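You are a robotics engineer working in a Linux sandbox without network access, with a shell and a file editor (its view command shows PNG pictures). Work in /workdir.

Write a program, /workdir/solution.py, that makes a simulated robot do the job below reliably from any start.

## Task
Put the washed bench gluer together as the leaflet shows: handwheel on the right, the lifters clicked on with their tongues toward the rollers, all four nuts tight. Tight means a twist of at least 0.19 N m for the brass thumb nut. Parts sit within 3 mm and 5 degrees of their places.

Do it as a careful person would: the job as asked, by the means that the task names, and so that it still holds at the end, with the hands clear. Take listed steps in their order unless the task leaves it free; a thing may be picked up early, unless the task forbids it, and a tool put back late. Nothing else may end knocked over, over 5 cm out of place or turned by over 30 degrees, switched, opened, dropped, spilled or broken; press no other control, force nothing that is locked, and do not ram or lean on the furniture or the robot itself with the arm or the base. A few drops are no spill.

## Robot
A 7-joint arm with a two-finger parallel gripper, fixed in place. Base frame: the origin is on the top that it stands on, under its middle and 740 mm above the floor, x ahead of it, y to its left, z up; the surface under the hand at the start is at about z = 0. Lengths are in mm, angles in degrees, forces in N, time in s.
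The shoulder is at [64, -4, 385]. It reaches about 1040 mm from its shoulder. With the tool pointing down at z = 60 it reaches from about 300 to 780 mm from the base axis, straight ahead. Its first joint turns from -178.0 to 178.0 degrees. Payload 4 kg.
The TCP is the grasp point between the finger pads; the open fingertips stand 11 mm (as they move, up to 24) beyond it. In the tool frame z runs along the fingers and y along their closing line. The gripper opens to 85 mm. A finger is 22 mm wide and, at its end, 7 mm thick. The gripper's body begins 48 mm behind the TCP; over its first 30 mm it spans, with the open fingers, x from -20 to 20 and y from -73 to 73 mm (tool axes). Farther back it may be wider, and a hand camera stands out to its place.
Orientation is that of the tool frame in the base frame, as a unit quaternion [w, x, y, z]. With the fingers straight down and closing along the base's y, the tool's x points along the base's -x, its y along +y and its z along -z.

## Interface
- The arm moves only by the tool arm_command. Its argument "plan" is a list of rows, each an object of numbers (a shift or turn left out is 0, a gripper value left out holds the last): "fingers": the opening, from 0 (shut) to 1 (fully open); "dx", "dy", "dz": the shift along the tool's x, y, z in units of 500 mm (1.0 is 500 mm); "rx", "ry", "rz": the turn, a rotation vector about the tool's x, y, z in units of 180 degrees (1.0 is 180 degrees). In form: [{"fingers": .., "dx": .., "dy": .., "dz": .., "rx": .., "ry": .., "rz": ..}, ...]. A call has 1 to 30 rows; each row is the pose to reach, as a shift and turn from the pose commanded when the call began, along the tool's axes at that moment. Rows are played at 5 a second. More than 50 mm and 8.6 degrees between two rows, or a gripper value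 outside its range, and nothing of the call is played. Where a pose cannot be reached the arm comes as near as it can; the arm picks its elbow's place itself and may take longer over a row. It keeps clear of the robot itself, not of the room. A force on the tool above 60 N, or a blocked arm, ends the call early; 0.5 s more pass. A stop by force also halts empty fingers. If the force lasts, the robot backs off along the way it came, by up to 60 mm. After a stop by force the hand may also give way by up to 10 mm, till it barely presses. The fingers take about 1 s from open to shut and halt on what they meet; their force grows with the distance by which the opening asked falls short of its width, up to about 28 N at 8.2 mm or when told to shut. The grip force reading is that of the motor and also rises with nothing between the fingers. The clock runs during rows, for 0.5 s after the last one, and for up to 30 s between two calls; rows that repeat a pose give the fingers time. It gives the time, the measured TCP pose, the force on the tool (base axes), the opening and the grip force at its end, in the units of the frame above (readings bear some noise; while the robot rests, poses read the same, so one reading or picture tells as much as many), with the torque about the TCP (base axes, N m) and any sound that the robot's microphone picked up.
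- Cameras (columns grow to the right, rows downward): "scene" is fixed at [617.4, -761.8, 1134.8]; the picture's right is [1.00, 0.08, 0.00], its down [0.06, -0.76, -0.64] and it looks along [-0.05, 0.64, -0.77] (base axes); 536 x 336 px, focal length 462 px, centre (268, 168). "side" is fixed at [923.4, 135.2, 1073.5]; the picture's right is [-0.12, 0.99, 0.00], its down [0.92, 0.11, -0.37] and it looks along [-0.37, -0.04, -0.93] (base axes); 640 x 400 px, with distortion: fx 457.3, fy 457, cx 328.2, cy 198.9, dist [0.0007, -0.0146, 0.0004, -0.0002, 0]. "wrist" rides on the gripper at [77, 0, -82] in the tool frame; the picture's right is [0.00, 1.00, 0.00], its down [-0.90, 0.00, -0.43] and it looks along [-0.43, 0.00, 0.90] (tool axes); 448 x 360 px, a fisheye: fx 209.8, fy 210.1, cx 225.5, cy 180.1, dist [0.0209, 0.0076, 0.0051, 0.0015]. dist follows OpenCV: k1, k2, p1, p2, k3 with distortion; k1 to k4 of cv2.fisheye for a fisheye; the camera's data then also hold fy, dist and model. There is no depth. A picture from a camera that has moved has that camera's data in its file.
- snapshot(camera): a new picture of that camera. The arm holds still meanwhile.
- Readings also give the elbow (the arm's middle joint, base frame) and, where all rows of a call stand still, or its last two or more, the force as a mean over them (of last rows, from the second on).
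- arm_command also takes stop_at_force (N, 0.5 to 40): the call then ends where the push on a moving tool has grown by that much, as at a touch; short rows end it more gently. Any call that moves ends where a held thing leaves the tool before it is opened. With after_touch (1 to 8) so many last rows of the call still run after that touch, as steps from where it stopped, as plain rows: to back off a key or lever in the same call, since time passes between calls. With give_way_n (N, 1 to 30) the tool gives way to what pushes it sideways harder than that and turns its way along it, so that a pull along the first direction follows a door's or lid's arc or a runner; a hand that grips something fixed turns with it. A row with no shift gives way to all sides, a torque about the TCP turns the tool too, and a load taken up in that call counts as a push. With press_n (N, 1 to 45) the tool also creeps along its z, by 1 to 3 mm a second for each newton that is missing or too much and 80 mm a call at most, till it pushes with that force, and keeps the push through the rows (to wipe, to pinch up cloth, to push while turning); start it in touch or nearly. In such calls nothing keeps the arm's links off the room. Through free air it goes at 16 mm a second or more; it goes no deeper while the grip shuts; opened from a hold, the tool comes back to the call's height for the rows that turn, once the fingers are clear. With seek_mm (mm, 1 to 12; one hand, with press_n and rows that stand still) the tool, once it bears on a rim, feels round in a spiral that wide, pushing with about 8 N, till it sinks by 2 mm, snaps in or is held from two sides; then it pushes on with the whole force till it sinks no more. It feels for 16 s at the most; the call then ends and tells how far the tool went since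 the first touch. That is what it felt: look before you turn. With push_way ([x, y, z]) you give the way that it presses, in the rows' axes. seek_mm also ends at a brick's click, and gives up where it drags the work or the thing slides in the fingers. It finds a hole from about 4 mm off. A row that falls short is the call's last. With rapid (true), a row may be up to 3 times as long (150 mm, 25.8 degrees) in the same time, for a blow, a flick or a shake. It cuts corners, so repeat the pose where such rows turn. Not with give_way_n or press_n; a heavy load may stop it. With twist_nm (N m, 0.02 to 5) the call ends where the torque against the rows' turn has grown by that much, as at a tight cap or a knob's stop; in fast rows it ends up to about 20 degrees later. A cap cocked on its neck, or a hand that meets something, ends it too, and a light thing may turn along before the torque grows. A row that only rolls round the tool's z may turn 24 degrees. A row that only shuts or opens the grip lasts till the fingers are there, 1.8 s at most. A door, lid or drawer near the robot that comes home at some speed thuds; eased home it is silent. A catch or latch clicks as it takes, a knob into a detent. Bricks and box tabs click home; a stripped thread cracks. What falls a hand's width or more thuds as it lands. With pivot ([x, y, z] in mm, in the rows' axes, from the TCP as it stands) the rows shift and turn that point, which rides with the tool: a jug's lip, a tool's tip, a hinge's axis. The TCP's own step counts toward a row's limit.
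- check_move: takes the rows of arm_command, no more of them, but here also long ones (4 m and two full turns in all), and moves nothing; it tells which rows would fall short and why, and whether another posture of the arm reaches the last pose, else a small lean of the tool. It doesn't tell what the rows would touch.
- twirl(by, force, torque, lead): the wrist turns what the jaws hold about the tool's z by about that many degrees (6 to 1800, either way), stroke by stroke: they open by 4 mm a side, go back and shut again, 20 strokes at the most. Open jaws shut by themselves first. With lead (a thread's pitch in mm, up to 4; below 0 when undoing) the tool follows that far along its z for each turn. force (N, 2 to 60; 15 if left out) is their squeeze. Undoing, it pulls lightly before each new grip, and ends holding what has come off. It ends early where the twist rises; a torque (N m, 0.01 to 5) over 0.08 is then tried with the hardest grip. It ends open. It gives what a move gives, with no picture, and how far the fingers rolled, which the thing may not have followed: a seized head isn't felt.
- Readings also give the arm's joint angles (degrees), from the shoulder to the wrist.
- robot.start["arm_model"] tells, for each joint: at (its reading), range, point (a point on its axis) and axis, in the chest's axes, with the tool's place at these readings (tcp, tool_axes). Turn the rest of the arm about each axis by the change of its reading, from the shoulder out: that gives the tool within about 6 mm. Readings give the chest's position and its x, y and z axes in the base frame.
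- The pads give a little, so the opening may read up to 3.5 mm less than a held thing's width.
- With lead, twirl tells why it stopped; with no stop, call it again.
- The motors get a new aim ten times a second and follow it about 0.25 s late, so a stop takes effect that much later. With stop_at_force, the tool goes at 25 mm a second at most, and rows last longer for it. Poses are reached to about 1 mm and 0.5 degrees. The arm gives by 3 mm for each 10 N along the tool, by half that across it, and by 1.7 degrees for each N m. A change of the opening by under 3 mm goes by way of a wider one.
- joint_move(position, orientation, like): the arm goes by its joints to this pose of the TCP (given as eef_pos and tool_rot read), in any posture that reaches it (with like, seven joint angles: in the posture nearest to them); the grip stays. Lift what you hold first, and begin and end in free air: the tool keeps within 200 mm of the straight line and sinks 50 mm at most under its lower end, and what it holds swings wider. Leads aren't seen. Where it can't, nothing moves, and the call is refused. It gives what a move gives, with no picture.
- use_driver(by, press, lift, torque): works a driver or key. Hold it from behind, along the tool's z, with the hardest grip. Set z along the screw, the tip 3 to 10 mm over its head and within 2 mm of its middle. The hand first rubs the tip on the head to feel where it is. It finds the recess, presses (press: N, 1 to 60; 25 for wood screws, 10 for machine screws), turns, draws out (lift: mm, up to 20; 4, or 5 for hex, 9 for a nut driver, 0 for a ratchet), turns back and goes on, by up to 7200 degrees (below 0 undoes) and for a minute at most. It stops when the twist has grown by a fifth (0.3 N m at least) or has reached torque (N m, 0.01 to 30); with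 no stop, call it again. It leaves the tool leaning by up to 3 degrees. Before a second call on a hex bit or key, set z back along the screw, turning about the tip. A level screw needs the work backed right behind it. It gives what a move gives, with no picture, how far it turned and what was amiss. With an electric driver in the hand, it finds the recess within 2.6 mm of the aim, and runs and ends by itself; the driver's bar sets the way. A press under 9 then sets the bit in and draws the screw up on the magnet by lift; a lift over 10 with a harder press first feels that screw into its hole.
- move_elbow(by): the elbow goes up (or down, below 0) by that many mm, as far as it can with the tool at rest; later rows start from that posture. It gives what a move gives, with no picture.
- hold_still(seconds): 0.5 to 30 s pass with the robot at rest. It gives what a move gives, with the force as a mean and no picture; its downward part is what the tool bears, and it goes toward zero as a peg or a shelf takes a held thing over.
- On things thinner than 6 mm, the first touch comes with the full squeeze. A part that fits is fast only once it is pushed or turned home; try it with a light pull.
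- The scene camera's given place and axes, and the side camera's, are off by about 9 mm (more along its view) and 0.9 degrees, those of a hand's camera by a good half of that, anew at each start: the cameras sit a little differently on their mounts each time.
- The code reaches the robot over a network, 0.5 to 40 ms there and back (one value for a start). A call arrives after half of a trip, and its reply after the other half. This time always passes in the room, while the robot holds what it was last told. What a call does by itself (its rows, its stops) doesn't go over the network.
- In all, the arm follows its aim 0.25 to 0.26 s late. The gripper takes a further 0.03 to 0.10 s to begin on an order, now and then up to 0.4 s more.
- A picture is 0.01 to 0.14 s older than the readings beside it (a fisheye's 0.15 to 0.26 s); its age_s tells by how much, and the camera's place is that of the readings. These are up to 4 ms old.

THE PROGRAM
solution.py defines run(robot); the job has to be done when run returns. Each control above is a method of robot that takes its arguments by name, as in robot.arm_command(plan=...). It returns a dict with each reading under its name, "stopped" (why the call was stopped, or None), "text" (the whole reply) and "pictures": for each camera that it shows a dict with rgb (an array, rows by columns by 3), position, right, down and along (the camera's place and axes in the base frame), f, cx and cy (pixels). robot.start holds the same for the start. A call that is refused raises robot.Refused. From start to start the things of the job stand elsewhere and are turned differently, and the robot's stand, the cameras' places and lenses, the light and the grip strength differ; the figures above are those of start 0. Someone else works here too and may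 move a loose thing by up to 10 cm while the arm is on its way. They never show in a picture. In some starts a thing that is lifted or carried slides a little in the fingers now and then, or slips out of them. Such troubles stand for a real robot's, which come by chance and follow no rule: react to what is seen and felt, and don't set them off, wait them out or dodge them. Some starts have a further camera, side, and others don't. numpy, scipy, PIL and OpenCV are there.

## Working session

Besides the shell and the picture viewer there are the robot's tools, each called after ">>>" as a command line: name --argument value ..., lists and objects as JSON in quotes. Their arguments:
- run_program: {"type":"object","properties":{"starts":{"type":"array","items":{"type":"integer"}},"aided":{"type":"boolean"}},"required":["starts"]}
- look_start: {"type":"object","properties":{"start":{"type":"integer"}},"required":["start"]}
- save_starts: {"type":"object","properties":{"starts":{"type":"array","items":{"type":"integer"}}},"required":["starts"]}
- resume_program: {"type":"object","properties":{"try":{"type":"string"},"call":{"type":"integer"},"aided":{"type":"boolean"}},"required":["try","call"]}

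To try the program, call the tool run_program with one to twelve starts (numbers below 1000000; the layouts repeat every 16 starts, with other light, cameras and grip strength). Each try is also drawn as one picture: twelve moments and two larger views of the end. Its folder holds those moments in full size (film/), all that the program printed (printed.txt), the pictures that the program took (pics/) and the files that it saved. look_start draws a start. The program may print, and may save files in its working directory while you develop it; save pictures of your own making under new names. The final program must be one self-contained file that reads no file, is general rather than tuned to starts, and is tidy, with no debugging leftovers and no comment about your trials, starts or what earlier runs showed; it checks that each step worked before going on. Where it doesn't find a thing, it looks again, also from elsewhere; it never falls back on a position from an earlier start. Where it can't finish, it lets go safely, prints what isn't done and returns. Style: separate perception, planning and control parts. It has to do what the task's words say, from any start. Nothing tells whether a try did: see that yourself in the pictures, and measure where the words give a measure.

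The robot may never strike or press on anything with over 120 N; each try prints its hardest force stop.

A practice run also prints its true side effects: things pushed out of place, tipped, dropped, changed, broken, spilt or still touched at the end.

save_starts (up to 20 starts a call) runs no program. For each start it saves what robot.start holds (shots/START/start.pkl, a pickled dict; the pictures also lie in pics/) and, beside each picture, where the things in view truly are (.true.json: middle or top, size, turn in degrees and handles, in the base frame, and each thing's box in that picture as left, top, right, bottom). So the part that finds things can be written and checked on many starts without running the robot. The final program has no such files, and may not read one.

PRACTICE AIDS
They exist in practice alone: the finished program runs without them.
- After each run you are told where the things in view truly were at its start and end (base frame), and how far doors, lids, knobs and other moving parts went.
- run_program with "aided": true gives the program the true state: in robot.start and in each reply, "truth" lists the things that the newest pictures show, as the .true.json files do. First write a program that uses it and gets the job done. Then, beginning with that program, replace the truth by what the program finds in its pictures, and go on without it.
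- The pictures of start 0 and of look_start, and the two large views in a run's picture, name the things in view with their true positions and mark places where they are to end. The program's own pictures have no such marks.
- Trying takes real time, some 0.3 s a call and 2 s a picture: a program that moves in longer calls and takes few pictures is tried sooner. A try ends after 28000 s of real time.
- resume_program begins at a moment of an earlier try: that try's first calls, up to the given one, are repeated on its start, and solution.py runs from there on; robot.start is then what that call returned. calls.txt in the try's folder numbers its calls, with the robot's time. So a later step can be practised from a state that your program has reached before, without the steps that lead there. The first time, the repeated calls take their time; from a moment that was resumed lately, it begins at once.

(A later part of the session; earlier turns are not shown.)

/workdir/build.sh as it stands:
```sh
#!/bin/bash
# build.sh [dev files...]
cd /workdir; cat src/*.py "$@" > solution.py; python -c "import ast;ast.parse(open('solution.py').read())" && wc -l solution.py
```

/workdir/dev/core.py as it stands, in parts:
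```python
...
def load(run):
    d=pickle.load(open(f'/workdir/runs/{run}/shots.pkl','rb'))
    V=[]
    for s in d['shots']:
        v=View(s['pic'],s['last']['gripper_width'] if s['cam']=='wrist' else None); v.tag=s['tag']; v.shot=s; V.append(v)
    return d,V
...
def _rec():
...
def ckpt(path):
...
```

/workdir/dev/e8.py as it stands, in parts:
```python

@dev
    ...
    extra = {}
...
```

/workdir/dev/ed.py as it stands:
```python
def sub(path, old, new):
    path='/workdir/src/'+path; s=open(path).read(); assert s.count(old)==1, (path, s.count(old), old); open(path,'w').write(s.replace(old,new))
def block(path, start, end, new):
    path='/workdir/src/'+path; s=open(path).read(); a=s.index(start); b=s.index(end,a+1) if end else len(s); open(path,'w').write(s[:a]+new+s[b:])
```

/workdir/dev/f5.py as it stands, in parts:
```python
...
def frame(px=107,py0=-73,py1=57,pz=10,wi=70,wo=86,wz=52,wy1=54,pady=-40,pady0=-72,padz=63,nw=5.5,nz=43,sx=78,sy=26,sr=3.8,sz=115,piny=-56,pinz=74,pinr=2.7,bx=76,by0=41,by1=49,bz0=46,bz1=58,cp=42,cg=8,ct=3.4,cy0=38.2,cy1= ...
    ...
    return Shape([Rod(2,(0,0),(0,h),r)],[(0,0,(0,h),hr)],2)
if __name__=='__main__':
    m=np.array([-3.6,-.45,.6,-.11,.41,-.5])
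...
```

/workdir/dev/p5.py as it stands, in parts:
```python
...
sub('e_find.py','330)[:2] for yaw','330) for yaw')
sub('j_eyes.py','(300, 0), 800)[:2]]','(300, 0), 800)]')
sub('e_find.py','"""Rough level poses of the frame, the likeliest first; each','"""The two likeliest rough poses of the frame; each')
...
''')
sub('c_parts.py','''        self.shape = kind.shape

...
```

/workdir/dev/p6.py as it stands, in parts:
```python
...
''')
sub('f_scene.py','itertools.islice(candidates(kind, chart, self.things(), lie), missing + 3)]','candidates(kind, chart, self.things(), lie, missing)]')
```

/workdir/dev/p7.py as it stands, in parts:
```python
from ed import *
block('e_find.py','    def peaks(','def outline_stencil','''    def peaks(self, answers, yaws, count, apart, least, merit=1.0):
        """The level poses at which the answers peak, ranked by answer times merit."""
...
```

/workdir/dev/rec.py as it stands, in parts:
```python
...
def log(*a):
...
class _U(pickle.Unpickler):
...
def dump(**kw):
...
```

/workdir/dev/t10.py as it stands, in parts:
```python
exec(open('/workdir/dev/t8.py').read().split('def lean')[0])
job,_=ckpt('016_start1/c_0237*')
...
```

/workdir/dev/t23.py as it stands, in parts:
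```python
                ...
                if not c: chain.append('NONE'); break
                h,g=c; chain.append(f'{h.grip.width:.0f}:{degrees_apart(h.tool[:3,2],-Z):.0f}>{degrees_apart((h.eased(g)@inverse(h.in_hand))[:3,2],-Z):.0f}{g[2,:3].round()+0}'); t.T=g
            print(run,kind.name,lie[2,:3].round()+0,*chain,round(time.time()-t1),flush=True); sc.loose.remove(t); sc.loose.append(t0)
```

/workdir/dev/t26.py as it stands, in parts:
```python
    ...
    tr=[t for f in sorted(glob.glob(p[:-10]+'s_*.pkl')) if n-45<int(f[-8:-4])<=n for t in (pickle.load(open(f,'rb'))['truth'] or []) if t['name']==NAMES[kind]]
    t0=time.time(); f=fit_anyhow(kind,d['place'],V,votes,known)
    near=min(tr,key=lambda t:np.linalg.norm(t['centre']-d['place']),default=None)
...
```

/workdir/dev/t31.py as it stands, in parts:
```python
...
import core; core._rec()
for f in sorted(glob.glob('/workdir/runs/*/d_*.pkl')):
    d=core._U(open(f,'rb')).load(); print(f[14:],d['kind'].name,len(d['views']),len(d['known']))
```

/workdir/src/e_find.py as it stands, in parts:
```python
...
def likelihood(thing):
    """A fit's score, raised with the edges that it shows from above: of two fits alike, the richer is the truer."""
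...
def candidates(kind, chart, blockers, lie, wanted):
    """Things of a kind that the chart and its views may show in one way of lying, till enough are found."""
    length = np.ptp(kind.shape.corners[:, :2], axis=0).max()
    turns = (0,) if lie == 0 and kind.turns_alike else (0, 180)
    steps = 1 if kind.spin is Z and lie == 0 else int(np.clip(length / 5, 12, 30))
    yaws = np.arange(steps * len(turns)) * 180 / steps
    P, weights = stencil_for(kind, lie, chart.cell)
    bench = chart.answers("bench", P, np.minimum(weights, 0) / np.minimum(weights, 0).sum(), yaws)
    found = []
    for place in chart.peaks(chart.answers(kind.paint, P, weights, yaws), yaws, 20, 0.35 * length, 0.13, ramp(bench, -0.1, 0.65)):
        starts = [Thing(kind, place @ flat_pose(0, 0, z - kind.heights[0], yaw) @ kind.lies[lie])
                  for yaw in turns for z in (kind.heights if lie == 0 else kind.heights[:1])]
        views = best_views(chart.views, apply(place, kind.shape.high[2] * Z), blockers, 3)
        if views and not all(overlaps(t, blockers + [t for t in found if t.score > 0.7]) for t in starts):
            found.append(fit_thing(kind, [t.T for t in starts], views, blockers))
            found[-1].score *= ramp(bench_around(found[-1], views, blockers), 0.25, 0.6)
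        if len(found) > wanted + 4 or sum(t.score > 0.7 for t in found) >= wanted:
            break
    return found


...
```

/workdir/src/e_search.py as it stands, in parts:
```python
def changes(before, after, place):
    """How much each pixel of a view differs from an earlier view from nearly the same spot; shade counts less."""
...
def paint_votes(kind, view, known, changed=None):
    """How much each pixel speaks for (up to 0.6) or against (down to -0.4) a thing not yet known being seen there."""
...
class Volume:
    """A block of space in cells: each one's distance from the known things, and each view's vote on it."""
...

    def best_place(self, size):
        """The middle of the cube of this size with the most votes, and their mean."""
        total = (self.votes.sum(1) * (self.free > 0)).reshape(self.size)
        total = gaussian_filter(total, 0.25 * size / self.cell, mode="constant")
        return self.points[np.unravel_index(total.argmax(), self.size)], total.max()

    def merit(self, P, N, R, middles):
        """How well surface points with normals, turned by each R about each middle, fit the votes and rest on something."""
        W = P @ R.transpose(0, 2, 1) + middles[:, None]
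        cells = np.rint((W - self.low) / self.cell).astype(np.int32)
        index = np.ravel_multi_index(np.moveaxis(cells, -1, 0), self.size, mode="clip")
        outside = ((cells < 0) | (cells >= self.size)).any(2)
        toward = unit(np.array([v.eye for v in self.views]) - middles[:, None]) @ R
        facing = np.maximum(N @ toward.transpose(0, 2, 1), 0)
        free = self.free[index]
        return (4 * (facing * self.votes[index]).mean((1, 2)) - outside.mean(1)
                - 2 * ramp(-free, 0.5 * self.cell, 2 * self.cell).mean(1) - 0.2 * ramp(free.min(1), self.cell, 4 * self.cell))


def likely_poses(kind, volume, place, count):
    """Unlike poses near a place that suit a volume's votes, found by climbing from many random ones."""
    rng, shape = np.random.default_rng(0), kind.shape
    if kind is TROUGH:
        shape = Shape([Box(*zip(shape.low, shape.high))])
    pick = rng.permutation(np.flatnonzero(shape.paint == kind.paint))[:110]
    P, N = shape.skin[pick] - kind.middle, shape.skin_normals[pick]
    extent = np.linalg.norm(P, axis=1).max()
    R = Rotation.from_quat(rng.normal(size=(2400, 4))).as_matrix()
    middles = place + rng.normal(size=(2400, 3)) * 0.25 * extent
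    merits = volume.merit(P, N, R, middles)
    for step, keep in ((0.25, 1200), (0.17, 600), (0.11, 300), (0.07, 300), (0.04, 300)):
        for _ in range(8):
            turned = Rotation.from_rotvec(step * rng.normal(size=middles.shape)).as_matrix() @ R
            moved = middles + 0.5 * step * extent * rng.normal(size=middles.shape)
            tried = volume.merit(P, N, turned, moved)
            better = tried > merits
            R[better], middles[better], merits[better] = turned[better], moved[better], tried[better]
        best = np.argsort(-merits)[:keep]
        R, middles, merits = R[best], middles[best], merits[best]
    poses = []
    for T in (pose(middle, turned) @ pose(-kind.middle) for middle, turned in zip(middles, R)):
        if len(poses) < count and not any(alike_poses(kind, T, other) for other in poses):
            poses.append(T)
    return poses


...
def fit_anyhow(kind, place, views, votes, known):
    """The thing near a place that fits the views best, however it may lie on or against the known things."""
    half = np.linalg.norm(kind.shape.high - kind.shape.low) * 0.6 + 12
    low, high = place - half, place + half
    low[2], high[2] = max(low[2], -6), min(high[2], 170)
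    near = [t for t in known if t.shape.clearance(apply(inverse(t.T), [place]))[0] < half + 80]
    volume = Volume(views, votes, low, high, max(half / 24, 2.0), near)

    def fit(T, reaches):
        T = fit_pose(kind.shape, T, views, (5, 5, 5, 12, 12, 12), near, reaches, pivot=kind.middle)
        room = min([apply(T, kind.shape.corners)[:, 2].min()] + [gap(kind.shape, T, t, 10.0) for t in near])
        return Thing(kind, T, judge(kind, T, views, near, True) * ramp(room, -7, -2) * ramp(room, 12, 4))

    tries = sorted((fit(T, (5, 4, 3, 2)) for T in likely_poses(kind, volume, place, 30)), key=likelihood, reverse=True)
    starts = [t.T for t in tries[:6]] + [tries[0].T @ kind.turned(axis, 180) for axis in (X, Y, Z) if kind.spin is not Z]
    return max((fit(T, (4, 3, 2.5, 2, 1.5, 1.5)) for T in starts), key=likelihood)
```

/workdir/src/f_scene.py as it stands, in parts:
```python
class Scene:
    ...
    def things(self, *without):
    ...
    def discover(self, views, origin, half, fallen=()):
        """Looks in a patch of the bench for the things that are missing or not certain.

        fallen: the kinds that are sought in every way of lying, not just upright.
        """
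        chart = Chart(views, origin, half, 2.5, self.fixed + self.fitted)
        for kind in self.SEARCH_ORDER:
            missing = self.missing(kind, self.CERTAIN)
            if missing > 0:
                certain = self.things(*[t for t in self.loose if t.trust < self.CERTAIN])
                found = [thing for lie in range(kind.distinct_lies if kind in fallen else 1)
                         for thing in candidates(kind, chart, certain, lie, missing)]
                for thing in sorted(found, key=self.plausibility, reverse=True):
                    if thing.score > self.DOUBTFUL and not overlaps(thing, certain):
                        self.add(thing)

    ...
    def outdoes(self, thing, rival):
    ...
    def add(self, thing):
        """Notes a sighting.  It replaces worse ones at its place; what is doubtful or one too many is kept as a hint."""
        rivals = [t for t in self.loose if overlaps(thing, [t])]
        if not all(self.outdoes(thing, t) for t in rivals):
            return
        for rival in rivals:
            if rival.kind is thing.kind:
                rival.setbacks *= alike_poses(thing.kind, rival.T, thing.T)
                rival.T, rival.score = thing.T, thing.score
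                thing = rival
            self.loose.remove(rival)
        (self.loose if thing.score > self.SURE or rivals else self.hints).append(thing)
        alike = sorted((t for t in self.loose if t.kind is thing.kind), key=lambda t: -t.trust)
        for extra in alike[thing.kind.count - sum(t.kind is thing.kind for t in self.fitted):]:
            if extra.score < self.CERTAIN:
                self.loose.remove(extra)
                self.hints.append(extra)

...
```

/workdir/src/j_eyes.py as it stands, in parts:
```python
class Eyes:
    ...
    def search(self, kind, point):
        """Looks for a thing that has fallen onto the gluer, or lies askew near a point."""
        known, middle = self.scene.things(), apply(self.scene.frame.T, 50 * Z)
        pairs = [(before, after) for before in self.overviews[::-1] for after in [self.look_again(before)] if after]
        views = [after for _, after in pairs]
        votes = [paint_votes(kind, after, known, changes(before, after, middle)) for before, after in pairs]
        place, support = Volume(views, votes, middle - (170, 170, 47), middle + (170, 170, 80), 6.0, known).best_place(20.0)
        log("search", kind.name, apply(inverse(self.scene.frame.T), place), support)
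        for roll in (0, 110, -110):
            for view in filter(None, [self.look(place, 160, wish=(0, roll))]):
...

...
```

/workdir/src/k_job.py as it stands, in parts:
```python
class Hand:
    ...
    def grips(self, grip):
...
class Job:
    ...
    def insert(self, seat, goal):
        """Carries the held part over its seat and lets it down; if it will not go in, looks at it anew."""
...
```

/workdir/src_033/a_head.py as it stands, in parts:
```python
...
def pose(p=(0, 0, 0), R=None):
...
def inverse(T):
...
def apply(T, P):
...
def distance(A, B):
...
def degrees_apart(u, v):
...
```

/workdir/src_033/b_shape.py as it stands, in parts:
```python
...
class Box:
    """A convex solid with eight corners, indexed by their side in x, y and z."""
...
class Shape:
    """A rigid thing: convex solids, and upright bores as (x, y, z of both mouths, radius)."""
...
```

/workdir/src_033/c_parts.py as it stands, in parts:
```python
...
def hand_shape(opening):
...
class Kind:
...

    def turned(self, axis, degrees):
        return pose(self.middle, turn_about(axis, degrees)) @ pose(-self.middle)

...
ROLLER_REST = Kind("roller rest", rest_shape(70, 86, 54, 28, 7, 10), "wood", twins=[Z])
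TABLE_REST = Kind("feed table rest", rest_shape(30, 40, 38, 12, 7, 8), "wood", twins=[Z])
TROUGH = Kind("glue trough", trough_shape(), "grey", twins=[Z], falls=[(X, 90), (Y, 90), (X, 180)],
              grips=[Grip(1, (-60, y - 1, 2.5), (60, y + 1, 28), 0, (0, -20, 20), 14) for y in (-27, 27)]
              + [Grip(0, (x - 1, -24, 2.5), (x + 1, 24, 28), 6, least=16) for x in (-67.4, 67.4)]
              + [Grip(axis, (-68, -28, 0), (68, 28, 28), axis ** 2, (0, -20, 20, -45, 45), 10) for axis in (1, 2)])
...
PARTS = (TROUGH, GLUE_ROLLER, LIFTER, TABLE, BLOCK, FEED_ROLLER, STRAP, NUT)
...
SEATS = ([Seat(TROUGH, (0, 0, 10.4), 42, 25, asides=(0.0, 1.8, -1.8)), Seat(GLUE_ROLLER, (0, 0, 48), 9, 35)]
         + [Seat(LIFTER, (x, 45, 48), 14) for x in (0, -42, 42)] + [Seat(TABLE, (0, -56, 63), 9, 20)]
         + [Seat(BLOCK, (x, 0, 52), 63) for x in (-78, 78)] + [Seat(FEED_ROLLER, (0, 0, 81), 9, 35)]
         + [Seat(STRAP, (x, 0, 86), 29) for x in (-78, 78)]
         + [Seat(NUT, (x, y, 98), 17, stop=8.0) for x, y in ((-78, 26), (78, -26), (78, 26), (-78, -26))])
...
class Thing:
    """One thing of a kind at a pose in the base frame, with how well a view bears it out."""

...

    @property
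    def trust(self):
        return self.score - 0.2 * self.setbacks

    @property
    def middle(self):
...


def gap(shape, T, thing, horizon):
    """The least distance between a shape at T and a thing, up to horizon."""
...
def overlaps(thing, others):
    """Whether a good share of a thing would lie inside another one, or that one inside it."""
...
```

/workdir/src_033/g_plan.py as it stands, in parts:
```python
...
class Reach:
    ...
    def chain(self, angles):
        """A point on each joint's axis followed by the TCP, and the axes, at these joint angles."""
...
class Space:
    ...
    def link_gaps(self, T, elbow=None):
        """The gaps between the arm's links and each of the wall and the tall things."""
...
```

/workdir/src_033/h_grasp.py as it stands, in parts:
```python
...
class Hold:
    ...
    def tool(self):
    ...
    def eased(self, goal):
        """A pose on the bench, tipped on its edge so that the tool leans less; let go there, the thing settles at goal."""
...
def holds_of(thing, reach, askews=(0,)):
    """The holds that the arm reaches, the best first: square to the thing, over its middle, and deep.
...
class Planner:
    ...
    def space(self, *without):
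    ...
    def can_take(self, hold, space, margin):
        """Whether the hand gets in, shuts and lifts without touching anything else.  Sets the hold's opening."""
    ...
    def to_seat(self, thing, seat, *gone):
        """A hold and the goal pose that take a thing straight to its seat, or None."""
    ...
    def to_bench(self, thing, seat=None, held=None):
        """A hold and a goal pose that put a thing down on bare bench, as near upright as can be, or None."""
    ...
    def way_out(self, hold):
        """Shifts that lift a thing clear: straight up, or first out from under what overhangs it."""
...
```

View /workdir/v/a.png

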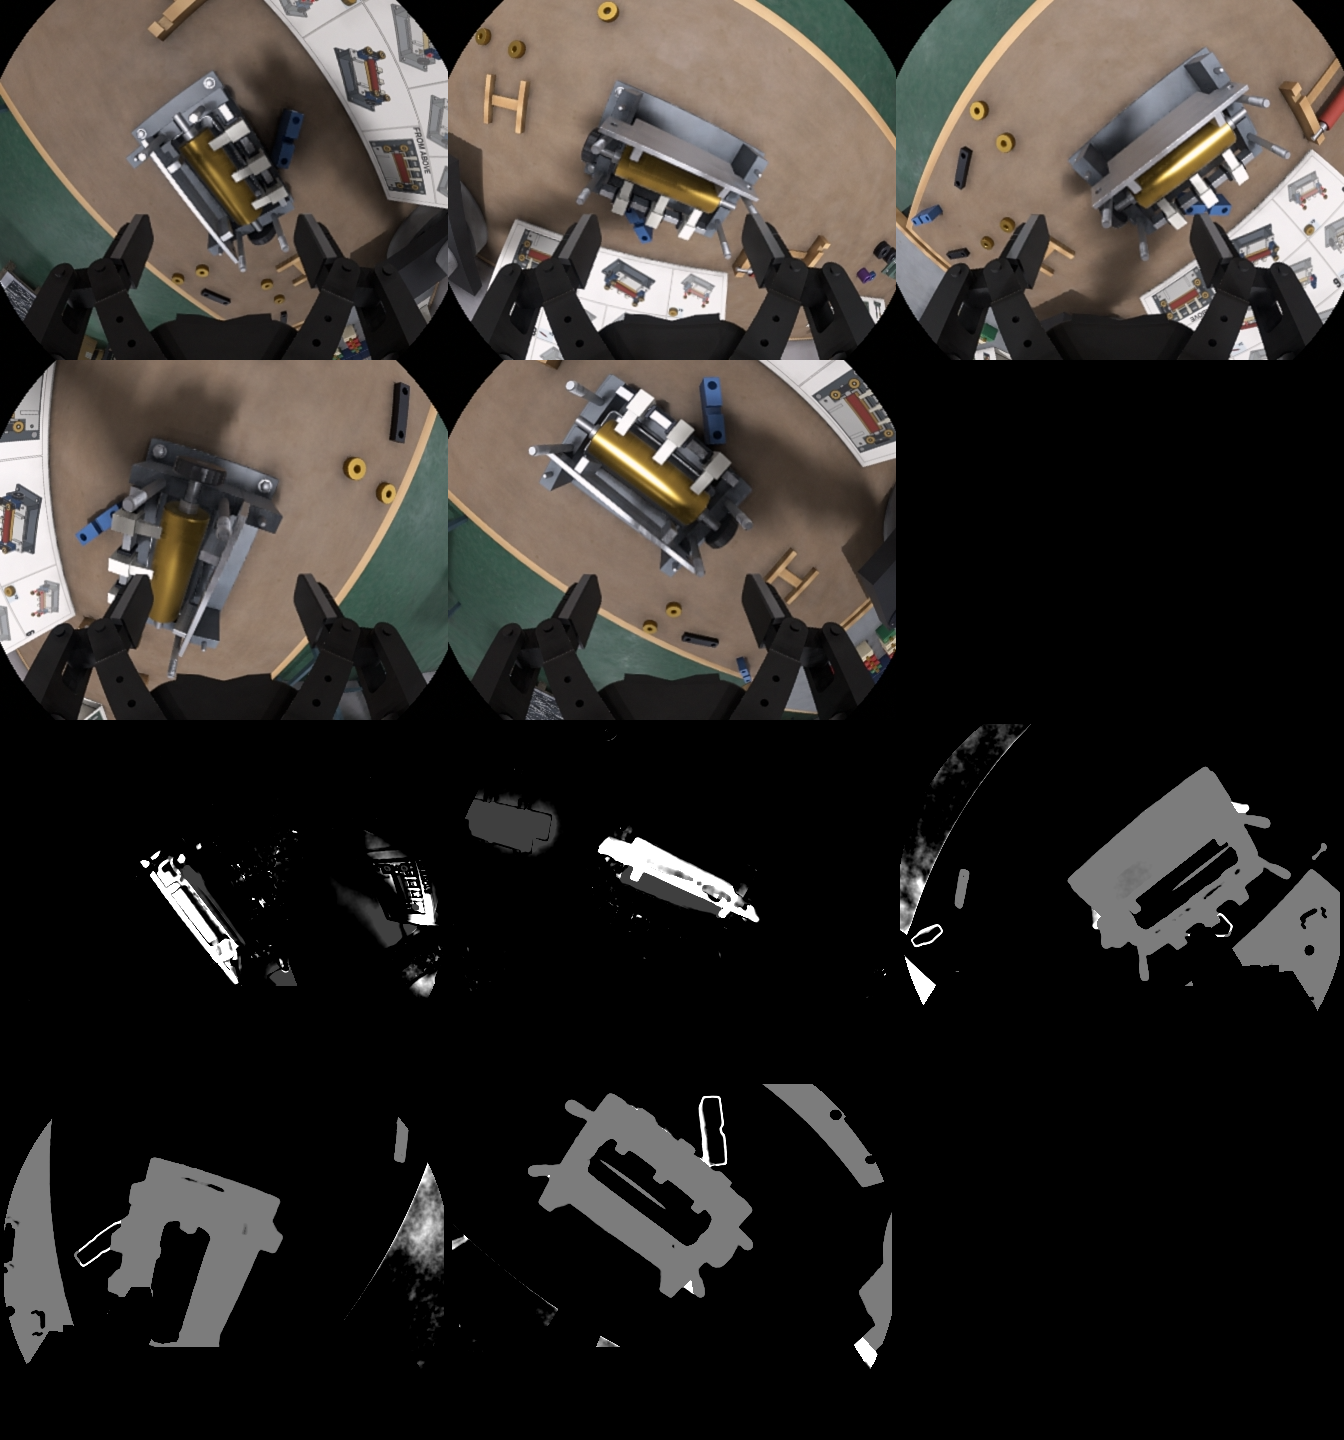

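```bash
cd /workdir/dev; cat > /tmp/p.py <<'E'
import sys; sys.path.insert(0,'/workdir/dev')
from ed import *
block('e_search.py','    def best_place(self','    def merit','''    def best_place(self, radius):
        """The middle of the lump of this radius that has the strongest votes."""
        total = gaussian_filter((self.votes.sum(1) * (self.free > 0)).reshape(self.size), 5 / self.cell, mode="constant")
        place, strong = self.points[np.unravel_index(total.argmax(), self.size)], self.points[total > total.max() - 0.4]
        for _ in range(4):
            place = strong[np.linalg.norm(strong - place, axis=1) < radius].mean(0)
        return place

''')
sub('e_search.py','''    rng, shape = np.random.default_rng(0), kind.shape
    if kind is TROUGH:
        shape = Shape([Box(*zip(shape.low, shape.high))])
''','''    rng, shape = np.random.default_rng(0), kind.shape
    if kind is TROUGH:  # its outline is that of a full box
        shape = Shape([Box(*zip(shape.low, shape.high))])
''')
sub('e_search.py','''    return max((fit(T, (4, 3, 2.5, 2, 1.5, 1.5)) for T in starts), key=likelihood)
''','''    best = max((fit(T, (4, 3, 2.5, 2, 1.5, 1.5)) for T in starts), key=likelihood)
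    nudges = [nudge for axis in (X, Y, Z, -X, -Y, -Z) for nudge in (pose(0.08 * half * axis), kind.turned(axis, 14))]
    for _ in range(4):
        if best.score < 0.75:
            nudged = max((fit(best.T @ nudge, (4, 3, 2.5, 2, 1.5, 1.5)) for nudge in nudges), key=likelihood)
            if likelihood(nudged) < 1.03 * likelihood(best):
                break
            best = nudged
    return best
''')
sub('c_parts.py','''    def turned(self, axis, degrees):''','''    @property
    def length(self):
        return np.ptp(self.shape.corners, axis=0).max()

    def turned(self, axis, degrees):''')
sub('e_find.py','''    length = np.ptp(kind.shape.corners[:, :2], axis=0).max()
''','')
sub('e_find.py','np.clip(length / 5','np.clip(kind.length / 5')
sub('e_find.py','0.35 * length','0.35 * kind.length')
sub('j_eyes.py','''        place, support = Volume(views, votes, middle - (170, 170, 47), middle + (170, 170, 80), 6.0, known).best_place(20.0)
        log("search", kind.name, apply(inverse(self.scene.frame.T), place), support)''','''        place = Volume(views, votes, middle - (170, 170, 47), middle + (170, 170, 80), 6.0, known).best_place(0.6 * kind.length)
        log("search", kind.name, apply(inverse(self.scene.frame.T), place))''')
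E
python /tmp/p.py; sed -i 's/^    t0=time.time(); f=fit_anyhow/    d["place"]=Volume(V[:np_],votes[:np_],mid-(170,170,47),mid+(170,170,80),6.0,known).best_place(.6*kind.length)\n    t0=time.time(); f=fit_anyhow/' t26.py; python t26.py '03*'
```

```text
032_start16/d_0160.pkl glue trough 0.87 [572.99 145.65  22.64] [-0.12 -0.02  0.99] true [573.0, 145.0, 23.0] place [569.47 145.72  40.44] 10
032_start17/d_0231.pkl sheet lifter 0.85 [241.86 161.48   7.86] [ 1.   -0.   -0.02] true [242.0, 162.0, 7.0] place [250.48 159.03  14.4 ] 4
032_start18/d_0354.pkl feed table 0.85 [414.52 342.    61.1 ] [ 0.07 -0.99 -0.16] true [415.0, 341.0, 61.0] place [401.32 347.09  64.09] 10
032_start20/d_0670.pkl thumb nut 0.84 [453.82 201.07  50.45] [-0.89 -0.45  0.04] true [453.0, 201.0, 50.0] place [460.58 198.82  64.81] 6
032_start20/d_0803.pkl thumb nut 0.1 [313.36 339.48  50.43] [ 0.64 -0.76 -0.06] true [453.0, 201.0, 50.0] place [333.67 336.82  69.  ] 3
032_start20/d_1054.pkl thumb nut 0.86 [523.68 189.29  73.71] [ 0.06 -0.01 -1.  ] true [524.0, 189.0, 74.0] place [522.53 189.82  77.31] 6
032_start21/d_0195.pkl glue trough 0.82 [377.65 249.6   13.75] [ 0.   -0.01  1.  ] true [378.0, 250.0, 14.0] place [388.66 253.25  36.6 ] 7
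034_start34/d_0139.pkl glue trough 0.84 [411.06 307.88  51.89] [-0.32 -0.22  0.92] true None place [394.67 303.06  47.43] 12
```

View /workdir/v/a.png

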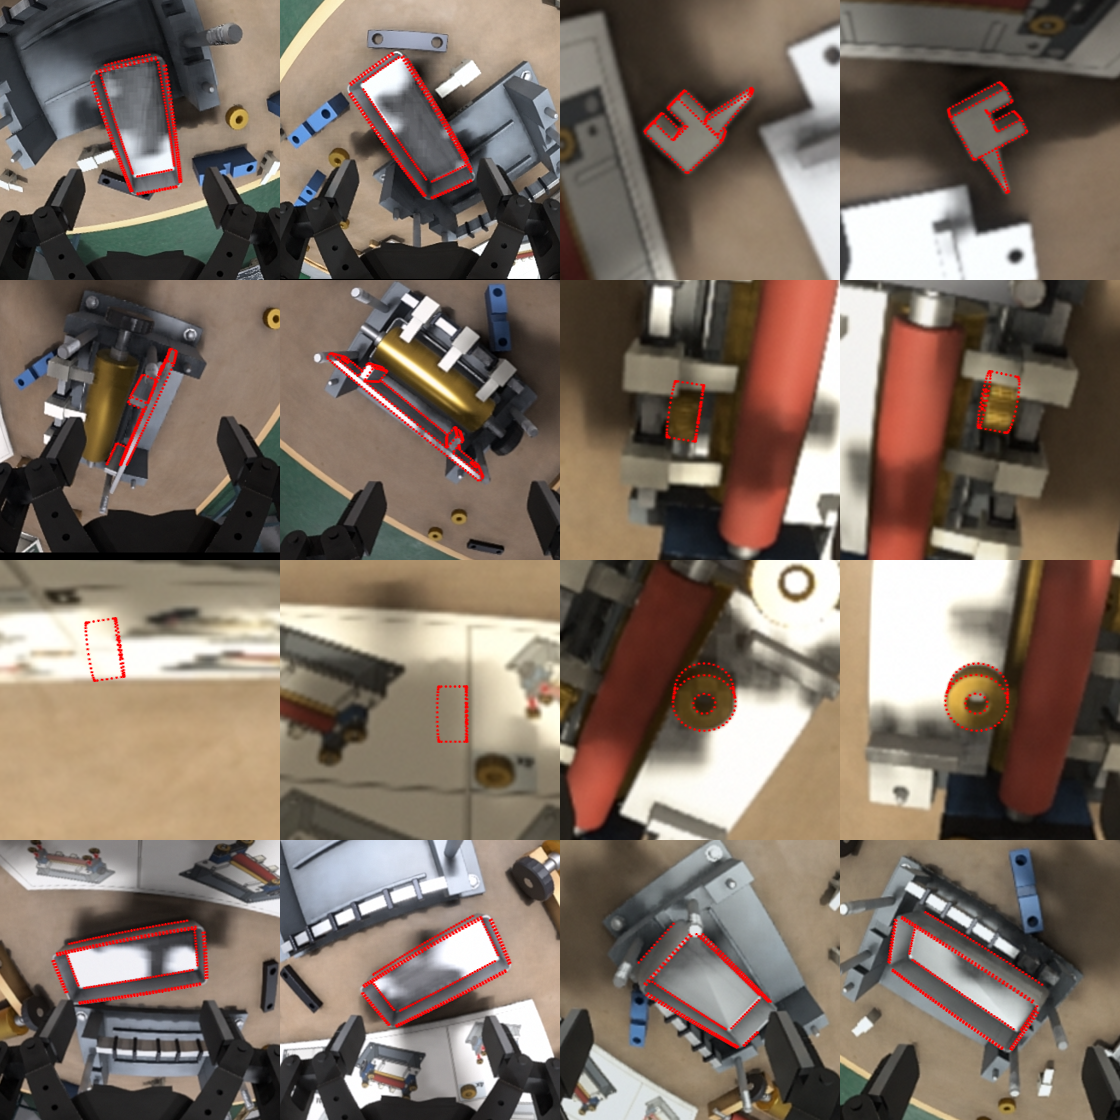

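```bash
cd /workdir/dev; cat > /tmp/p.py <<'E'
import sys; sys.path.insert(0,'/workdir/dev')
from ed import *
sub('f_scene.py','if thing.score > self.DOUBTFUL and not overlaps(thing, certain):','if not overlaps(thing, certain):')
sub('f_scene.py','if not all(self.outdoes(thing, t) for t in rivals):','if thing.score < self.DOUBTFUL or not all(self.outdoes(thing, t) for t in rivals):')
E
python /tmp/p.py; cat > t33.py <<'E'
from core import *
import core
core._rec()
def loaded(p):
    d=core._U(open(p,'rb')).load(); kind,known,V=d['kind'],d['known'],d['views']; n=int(p[-8:-4]); run=p.split('/')[-2]
    for t in known: t.shape=t.kind.shape
    cache=p[:-10]+f'f_{n:04d}.pkl'
    if not os.path.exists(cache):
        mid=apply(d['frame'].T,50*Z); np_=len(d['pairs'])
        votes=[paint_votes(kind,a,known,changes(b,a,mid)) for b,a in d['pairs']]+[paint_votes(kind,v,known) for v in V[np_:]]
        place=Volume(V[:np_],votes[:np_],mid-(170,170,47),mid+(170,170,80),6.0,known).best_place(.6*kind.length)
        f=fit_anyhow(kind,place,V,votes,known); pickle.dump((f.T,f.score),open(cache,'wb'))
    f=Thing(kind,*pickle.load(open(cache,'rb')))
    c=[x for x in sorted(glob.glob(p[:-10]+'c_*')) if int(x.split('c_')[-1][:4])<n and ('done' in x or 'survey' in x)][-1]
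    job=ckpt(run+'/'+c.split('/')[-1])[0]; sc=job.scene; sc.dropped={kind}
    sc.loose=[t for t in known if t.kind in PARTS+(ROLLER_REST,TABLE_REST) and not any(t.kind is u.kind and distance(t.T,u.T)<1 for u in sc.fitted)]+[f]
    for t in sc.things(): t.missed_from=[]
    return job,f,d
if __name__=='__main__':
  for p in sorted(sum([glob.glob('/workdir/runs/'+a+'/d_*.pkl') for a in sys.argv[1:]],[])):
    job,t,d=loaded(p); pl=job.planner; seat=SEATS[len(job.scene.fitted)]; chain=[]; t1=time.time(); up=t.T[2,:3]; loc=apply(inverse(job.scene.frame.T),t.middle)
    if t.score<.5: print(p[14:],t.kind.name,'low score',t.score); continue
    for k in range(5):
        c=pl.to_seat(t,seat); done=bool(c); c=c or pl.to_bench(t,seat)
        if not c: chain.append('NONE'); break
        h,g=c; chain.append(f'{h.grip.width:.0f}:{degrees_apart(h.tool[:3,2],-Z):.0f}>{degrees_apart((h.eased(g)@inverse(h.in_hand))[:3,2],-Z):.0f}{g[2,:3].round()+0}')
        if not k: chain.append(str(np.array(pl.way_out(h))[-1]))
        if done: chain.append('SEAT'); break
        t.T=g
    print(p[14:],t.kind.name,round(t.score,2),loc.round(),up,*chain,round(time.time()-t1),flush=True)
E
python t33.py '03*'
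```

```text
032_start16/d_0160.pkl glue trough 0.87 [ 23. -92.  23.] [-0.12 -0.02  0.99] 2:7>0[0. 0. 1.] [ 0.  0. 45.] SEAT 1
032_start17/d_0231.pkl sheet lifter 0.85 [124. 148.   8.] [ 1.   -0.   -0.02] 41:31>48[0. 0. 1.] [ 0.  0. 45.] 14:0>0[0. 0. 1.] SEAT 2
032_start18/d_0354.pkl feed table 0.85 [  0. -32.  61.] [ 0.07 -0.99 -0.16] 6:19>45[0. 0. 1.] [ 0.  0. 45.] 6:20>20[0. 0. 1.] SEAT 4
032_start20/d_0670.pkl thumb nut 0.84 [-22.  31.  50.] [-0.89 -0.45  0.04] NONE 320
032_start20/d_0803.pkl thumb nut low score 0.09944692787993811
032_start20/d_1054.pkl thumb nut 0.86 [ 19. -27.  74.] [ 0.06 -0.01 -1.  ] 24:27>52[1. 0. 0.] [ 0.  0. 45.] 24:18>45[0. 0. 1.] 24:0>0[0. 0. 1.] SEAT 14
032_start21/d_0195.pkl glue trough 0.82 [-41. 120.  14.] [ 0.   -0.01  1.  ] NONE 40
034_start34/d_0139.pkl glue trough 0.84 [ 4.  2. 52.] [-0.32 -0.22  0.92] 2:23>0[0. 0. 1.] [ 0.  0. 45.] SEAT 1
```

```bash
cd /workdir/dev; cat > t34.py <<'E'
from t33 import *
import collections
job,t,d=loaded(sorted(glob.glob('/workdir/runs/'+sys.argv[1]))[0]); pl=job.planner; sc=job.scene; space=pl.space(t)
print([(x.kind.name,round(x.score,2),round(gap(t.shape,t.T,x,60),1)) for x in space.things if gap(t.shape,t.T,x,60)<60])
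H=holds_of(t,pl.reach); print(len(H)); c=collections.Counter()
for h in H:
    T=h.tool; w=h.grip.width
    gaps={x.kind.name:gap(hand_shape(w),T,x,4.0) for x in space.things}; gaps['bench']=apply(T,hand_shape(w).corners)[:,2].min(); lg=space.link_gaps(T); gaps['link']=lg.min()
    bad=tuple(k for k,g in gaps.items() if g<1.2)
    c[(t.kind.grips.index(h.grip),bad,not bad and pl.can_take(h,space,1.2))]+=1
for k,n in sorted(c.items()): print(k,n)
E
python t34.py '032_start21/d_*'
```

```text
[('frame', np.float64(0.69), np.float64(16.2)), ('leaflet', np.float64(0.76), np.float64(20.8)), ('glue roller', np.float64(0.79), np.float64(43.1)), ('glue trough', np.float64(0.65), np.float64(-1.0))]
647
(0, ('glue trough',), False) 124
(0, ('leaflet', 'glue trough'), False) 2
(1, ('frame', 'glue trough'), False) 44
(1, ('glue trough',), False) 82
(2, ('frame', 'glue trough'), False) 27
(2, ('glue trough',), False) 43
(2, ('leaflet', 'glue trough'), False) 10
(2, ('leaflet', 'glue trough', 'link'), False) 25
(3, ('frame', 'glue trough'), False) 38
(3, ('glue trough',), False) 7
(3, ('leaflet', 'glue trough', 'link'), False) 5
(4, ('frame', 'glue trough'), False) 67
(4, ('glue trough',), False) 173
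```

```bash
cd /workdir; sed -i 's/^UPTO, QUICK = .*/UPTO, QUICK = 9, True/; s/^DROPS, SEED = .*/DROPS, SEED = (lambda s: (0, 1, 5, 8)), 0/; s/^TROUBLES\[1\] = .*/TROUBLES[1] = 5/' dev/e8.py; ./build.sh dev/rec.py dev/e8.py
```

```text
2449 solution.py
```

>>> run_program --starts '[10,11,12,15,0,3]' --aided true

```text
start 10: the program ran to its end; ended at 1927 s after 736 calls; force stops 0; side effects: none; picture: runs/035_start10/film.png
truly, at the start (base frame, mm): glue trough middle [710.0, 419.0, 14.0], turned -77.0 degrees; brass glue roller middle [704.0, 295.0, 25.0], turned 85.0 degrees; rubber feed roller middle [704.0, 222.0, 24.0], turned 86.0 degrees; blue bearing block middle [267.0, 266.0, 17.0], turned -106.0 degrees; black top strap middle [354.0, 180.0, 6.0], turned 80.0 degrees; blue bearing block middle [-25.0, 393.0, 17.0], turned 144.0 degrees; black top strap middle [136.0, 390.0, 6.0], turned 116.0 degrees; feed table middle [116.0, 271.0, 22.0], turned -146.0 degrees; brass thumb nut middle [244.0, 509.0, 6.0], turned -60.0 degrees; brass thumb nut middle [213.0, 458.0, 6.0], turned -110.0 degrees; brass thumb nut middle [160.0, 528.0, 6.0], turned -176.0 degrees; brass thumb nut middle [105.0, 502.0, 6.0], turned -61.0 degrees; white sheet lifter middle [565.0, 350.0, 12.0], turned 151.0 degrees; white sheet lifter middle [412.0, 472.0, 12.0], turned 153.0 degrees; white sheet lifter middle [315.0, 474.0, 12.0], turned 156.0 degrees; leaflet middle [364.0, 44.0, 133.0], turned -178.0 degrees
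truly, at the end (base frame, mm): glue trough middle [504.0, 430.0, 14.0], turned 0.0 degrees; brass glue roller middle [704.0, 295.0, 25.0], turned 85.0 degrees; rubber feed roller middle [704.0, 222.0, 24.0], turned 86.0 degrees; blue bearing block middle [267.0, 266.0, 17.0], turned -106.0 degrees; black top strap middle [354.0, 180.0, 6.0], turned 80.0 degrees; blue bearing block middle [-25.0, 393.0, 17.0], turned 144.0 degrees; black top strap middle [136.0, 390.0, 6.0], turned 116.0 degrees; feed table middle [116.0, 271.0, 22.0], turned -146.0 degrees; brass thumb nut middle [244.0, 509.0, 6.0], turned -60.0 degrees; brass thumb nut middle [213.0, 458.0, 6.0], turned -110.0 degrees; brass thumb nut middle [160.0, 528.0, 6.0], turned -176.0 degrees; brass thumb nut middle [105.0, 502.0, 6.0], turned -61.0 degrees; white sheet lifter middle [565.0, 350.0, 12.0], turned 151.0 degrees; white sheet lifter middle [412.0, 472.0, 12.0], turned 153.0 degrees; white sheet lifter middle [315.0, 474.0, 12.0], turned 156.0 degrees; roller rest middle [707.0, 259.0, 14.0], turned 176.0 degrees
RuntimeError("gave up: ('TROUBLE', Trouble('the glue trough cannot be held as it needs to be'))") real 5616 calls 736

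start 11: the program ran to its end; ended at 1107 s after 754 calls; force stops 0; side effects: none; picture: runs/035_start11/film.png
truly, at the start (base frame, mm): glue trough middle [633.0, 419.0, 14.0], turned -144.0 degrees; brass glue roller middle [710.0, 239.0, 25.0], turned 72.0 degrees; rubber feed roller middle [694.0, 168.0, 24.0], turned 72.0 degrees; blue bearing block middle [338.0, 465.0, 17.0], turned -79.0 degrees; black top strap middle [210.0, 310.0, 6.0], turned 168.0 degrees; blue bearing block middle [475.0, 151.0, 17.0], turned -89.0 degrees; black top strap middle [12.0, 439.0, 6.0], turned 152.0 degrees; feed table middle [59.0, 292.0, 10.0], turned 173.0 degrees; brass thumb nut middle [269.0, 242.0, 6.0], turned 82.0 degrees; brass thumb nut middle [219.0, 412.0, 6.0], turned 167.0 degrees; brass thumb nut middle [160.0, 440.0, 6.0], turned -53.0 degrees; brass thumb nut middle [78.0, 460.0, 6.0], turned 104.0 degrees; white sheet lifter middle [501.0, 388.0, 12.0], turned 125.0 degrees; white sheet lifter middle [323.0, 382.0, 12.0], turned -157.0 degrees; white sheet lifter middle [386.0, 343.0, 12.0], turned 1.0 degrees; feed table rest middle [160.0, 175.0, 6.0], turned -180.0 degrees
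truly, at the end (base frame, mm): glue trough middle [414.0, 259.0, 24.0], turned 0.0 degrees; brass glue roller middle [409.0, 260.0, 48.0], turned 90.0 degrees; rubber feed roller middle [414.0, 259.0, 81.0], turned -90.0 degrees; blue bearing block middle [337.0, 260.0, 69.0], turned 0.0 degrees; black top strap middle [210.0, 310.0, 6.0], turned 168.0 degrees; blue bearing block middle [494.0, 259.0, 69.0], turned 180.0 degrees; black top strap middle [12.0, 439.0, 6.0], turned 152.0 degrees; feed table middle [414.0, 305.0, 73.0], turned -180.0 degrees; brass thumb nut middle [269.0, 242.0, 6.0], turned 82.0 degrees; brass thumb nut middle [219.0, 412.0, 6.0], turned 167.0 degrees; brass thumb nut middle [160.0, 440.0, 6.0], turned -53.0 degrees; brass thumb nut middle [78.0, 460.0, 6.0], turned 104.0 degrees; white sheet lifter middle [457.0, 226.0, 60.0], turned 180.0 degrees; white sheet lifter middle [373.0, 226.0, 60.0], turned -180.0 degrees; white sheet lifter middle [415.0, 226.0, 60.0], turned -180.0 degrees; leaflet middle [391.0, -36.0, 133.0], turned -174.0 degrees
ok [] real 1022 calls 754

start 12: the program ran to its end; ended at 1039 s after 701 calls; force stops 0; side effects: none; picture: runs/035_start12/film.png
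truly, at the start (base frame, mm): glue trough middle [651.0, 467.0, 14.0], turned -176.0 degrees; brass glue roller middle [719.0, 360.0, 25.0], turned 70.0 degrees; rubber feed roller middle [700.0, 290.0, 24.0], turned 70.0 degrees; blue bearing block middle [244.0, 298.0, 17.0], turned 101.0 degrees; black top strap middle [253.0, 254.0, 6.0], turned 81.0 degrees; blue bearing block middle [201.0, 377.0, 17.0], turned -172.0 degrees; black top strap middle [209.0, 464.0, 6.0], turned 161.0 degrees; feed table middle [70.0, 418.0, 21.0], turned -50.0 degrees; brass thumb nut middle [315.0, 426.0, 6.0], turned -52.0 degrees; brass thumb nut middle [288.0, 515.0, 6.0], turned -70.0 degrees; brass thumb nut middle [141.0, 448.0, 6.0], turned -166.0 degrees; white sheet lifter middle [473.0, 435.0, 12.0], turned 30.0 degrees; white sheet lifter middle [500.0, 504.0, 12.0], turned 53.0 degrees; white sheet lifter middle [377.0, 461.0, 12.0], turned -56.0 degrees; leaflet middle [534.0, 99.0, 133.0], turned -172.0 degrees
truly, at the end (base frame, mm): glue trough middle [414.0, 310.0, 24.0], turned 0.0 degrees; brass glue roller middle [410.0, 310.0, 48.0], turned 90.0 degrees; rubber feed roller middle [415.0, 310.0, 81.0], turned -90.0 degrees; blue bearing block middle [494.0, 311.0, 69.0], turned 0.0 degrees; black top strap middle [253.0, 254.0, 6.0], turned 81.0 degrees; blue bearing block middle [337.0, 310.0, 69.0], turned -180.0 degrees; black top strap middle [209.0, 464.0, 6.0], turned 161.0 degrees; feed table middle [415.0, 355.0, 73.0], turned -180.0 degrees; brass thumb nut middle [315.0, 426.0, 6.0], turned -53.0 degrees; brass thumb nut middle [288.0, 516.0, 6.0], turned -71.0 degrees; brass thumb nut middle [141.0, 448.0, 6.0], turned -166.0 degrees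; brass thumb nut middle [54.0, 427.0, 6.0], turned 30.0 degrees; white sheet lifter middle [415.0, 276.0, 60.0], turned -180.0 degrees; white sheet lifter middle [373.0, 276.0, 60.0], turned 180.0 degrees; white sheet lifter middle [457.0, 276.0, 60.0], turned 180.0 degrees; leaflet middle [534.0, 99.0, 133.0], turned -172.0 degrees
ok [] real 962 calls 701

start 15: the program ran to its end; ended at 1134 s after 738 calls; force stops 0; side effects: none; picture: runs/035_start15/film.png
truly, at the start (base frame, mm): glue trough middle [277.0, -230.0, 14.0], turned -155.0 degrees; brass glue roller middle [250.0, -76.0, 25.0], turned -43.0 degrees; rubber feed roller middle [193.0, -31.0, 24.0], turned -43.0 degrees; blue bearing block middle [786.0, 404.0, 17.0], turned 177.0 degrees; black top strap middle [675.0, 353.0, 6.0], turned -113.0 degrees; blue bearing block middle [429.0, -15.0, 17.0], turned 154.0 degrees; black top strap middle [506.0, 267.0, 6.0], turned 27.0 degrees; feed table middle [641.0, 154.0, 22.0], turned -43.0 degrees; brass thumb nut middle [619.0, 138.0, 6.0], turned 45.0 degrees; brass thumb nut middle [636.0, 256.0, 6.0], turned 141.0 degrees; brass thumb nut middle [728.0, 232.0, 6.0], turned -122.0 degrees; white sheet lifter middle [456.0, -104.0, 12.0], turned 34.0 degrees; white sheet lifter middle [587.0, 29.0, 12.0], turned 1.0 degrees; white sheet lifter middle [539.0, 78.0, 12.0], turned 122.0 degrees
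truly, at the end (base frame, mm): glue trough middle [421.0, 123.0, 24.0], turned -135.0 degrees; brass glue roller middle [425.0, 127.0, 48.0], turned -45.0 degrees; rubber feed roller middle [193.0, -31.0, 24.0], turned -43.0 degrees; blue bearing block middle [786.0, 404.0, 17.0], turned 177.0 degrees; black top strap middle [675.0, 353.0, 6.0], turned -113.0 degrees; blue bearing block middle [429.0, -15.0, 17.0], turned 154.0 degrees; black top strap middle [506.0, 267.0, 6.0], turned 27.0 degrees; feed table middle [453.0, 99.0, 64.0], turned 45.0 degrees; brass thumb nut middle [619.0, 138.0, 6.0], turned 45.0 degrees; brass thumb nut middle [670.0, 151.0, 6.0], turned 1.0 degrees; brass thumb nut middle [636.0, 256.0, 6.0], turned 141.0 degrees; brass thumb nut middle [728.0, 232.0, 6.0], turned -122.0 degrees; white sheet lifter middle [367.0, 119.0, 60.0], turned 45.0 degrees; white sheet lifter middle [426.0, 178.0, 60.0], turned 45.0 degrees; white sheet lifter middle [396.0, 148.0, 60.0], turned 45.0 degrees; leaflet middle [258.0, 351.0, 133.0], turned 56.0 degrees
RuntimeError("gave up: ('TROUBLE', Trouble('the fingers cannot get at the feed table'))") real 1145 calls 738

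start 0: the program ran to its end; ended at 1050 s after 700 calls; force stops 0; side effects: none; picture: runs/035_start0/film.png
truly, at the start (base frame, mm): glue trough middle [304.0, -152.0, 14.0], turned 72.0 degrees; brass glue roller middle [301.0, 37.0, 25.0], turned -30.0 degrees; rubber feed roller middle [236.0, 68.0, 24.0], turned -30.0 degrees; blue bearing block middle [668.0, 143.0, 17.0], turned -53.0 degrees; black top strap middle [775.0, 414.0, 6.0], turned 153.0 degrees; blue bearing block middle [717.0, 260.0, 17.0], turned -38.0 degrees; black top strap middle [588.0, 67.0, 6.0], turned 93.0 degrees; feed table middle [626.0, 447.0, 22.0], turned 53.0 degrees; brass thumb nut middle [661.0, 200.0, 6.0], turned 121.0 degrees; brass thumb nut middle [682.0, 339.0, 6.0], turned 6.0 degrees; brass thumb nut middle [805.0, 226.0, 6.0], turned 138.0 degrees; brass thumb nut middle [814.0, 496.0, 6.0], turned 102.0 degrees; white sheet lifter middle [437.0, -10.0, 12.0], turned 97.0 degrees; white sheet lifter middle [542.0, 95.0, 12.0], turned 135.0 degrees; white sheet lifter middle [752.0, 164.0, 12.0], turned 17.0 degrees; leaflet middle [316.0, 422.0, 133.0], turned 53.0 degrees
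truly, at the end (base frame, mm): glue trough middle [491.0, 194.0, 24.0], turned 45.0 degrees; brass glue roller middle [495.0, 198.0, 48.0], turned -45.0 degrees; rubber feed roller middle [492.0, 195.0, 81.0], turned 135.0 degrees; blue bearing block middle [435.0, 140.0, 69.0], turned -135.0 degrees; black top strap middle [775.0, 414.0, 6.0], turned 153.0 degrees; blue bearing block middle [547.0, 251.0, 69.0], turned -135.0 degrees; black top strap middle [588.0, 67.0, 6.0], turned 93.0 degrees; feed table middle [522.0, 163.0, 73.0], turned 45.0 degrees; brass thumb nut middle [661.0, 200.0, 6.0], turned 121.0 degrees; brass thumb nut middle [682.0, 339.0, 6.0], turned 6.0 degrees; brass thumb nut middle [805.0, 226.0, 6.0], turned 138.0 degrees; brass thumb nut middle [814.0, 496.0, 6.0], turned 102.0 degrees; white sheet lifter middle [437.0, 189.0, 60.0], turned 45.0 degrees; white sheet lifter middle [467.0, 219.0, 60.0], turned 45.0 degrees; white sheet lifter middle [497.0, 249.0, 60.0], turned 45.0 degrees; leaflet middle [316.0, 422.0, 133.0], turned 53.0 degrees
ok [] real 995 calls 700

start 3: the program ran to its end; ended at 1058 s after 723 calls; force stops 0; side effects: none; picture: runs/035_start3/film.png
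truly, at the start (base frame, mm): glue trough middle [702.0, -228.0, 14.0], turned 142.0 degrees; brass glue roller middle [655.0, -328.0, 25.0], turned 55.0 degrees; rubber feed roller middle [618.0, -390.0, 24.0], turned 55.0 degrees; blue bearing block middle [374.0, -191.0, 17.0], turned 65.0 degrees; black top strap middle [293.0, -47.0, 6.0], turned 162.0 degrees; blue bearing block middle [382.0, 45.0, 17.0], turned 149.0 degrees; black top strap middle [181.0, 201.0, 6.0], turned -73.0 degrees; feed table middle [327.0, 205.0, 10.0], turned -31.0 degrees; brass thumb nut middle [490.0, -10.0, 6.0], turned -52.0 degrees; brass thumb nut middle [465.0, 50.0, 6.0], turned -75.0 degrees; brass thumb nut middle [413.0, 153.0, 6.0], turned 138.0 degrees; brass thumb nut middle [248.0, 120.0, 6.0], turned -97.0 degrees; white sheet lifter middle [614.0, -25.0, 12.0], turned -129.0 degrees; white sheet lifter middle [591.0, -86.0, 12.0], turned -147.0 degrees; white sheet lifter middle [540.0, 34.0, 12.0], turned -5.0 degrees; leaflet middle [310.0, -388.0, 133.0], turned 147.0 degrees
truly, at the end (base frame, mm): glue trough middle [442.0, -144.0, 24.0], turned 135.0 degrees; brass glue roller middle [446.0, -148.0, 48.0], turned -135.0 degrees; rubber feed roller middle [442.0, -145.0, 81.0], turned -136.0 degrees; blue bearing block middle [497.0, -201.0, 69.0], turned -45.0 degrees; black top strap middle [293.0, -47.0, 6.0], turned 162.0 degrees; blue bearing block middle [387.0, -89.0, 69.0], turned 135.0 degrees; black top strap middle [181.0, 201.0, 6.0], turned -73.0 degrees; feed table middle [473.0, -113.0, 73.0], turned 135.0 degrees; brass thumb nut middle [490.0, -10.0, 6.0], turned -52.0 degrees; brass thumb nut middle [465.0, 50.0, 6.0], turned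 -75.0 degrees; brass thumb nut middle [413.0, 153.0, 6.0], turned 138.0 degrees; brass thumb nut middle [248.0, 120.0, 6.0], turned -97.0 degrees; white sheet lifter middle [447.0, -199.0, 60.0], turned 135.0 degrees; white sheet lifter middle [418.0, -169.0, 60.0], turned 135.0 degrees; white sheet lifter middle [388.0, -139.0, 60.0], turned 136.0 degrees; leaflet middle [310.0, -388.0, 133.0], turned 147.0 degrees
ok [] real 977 calls 723
```

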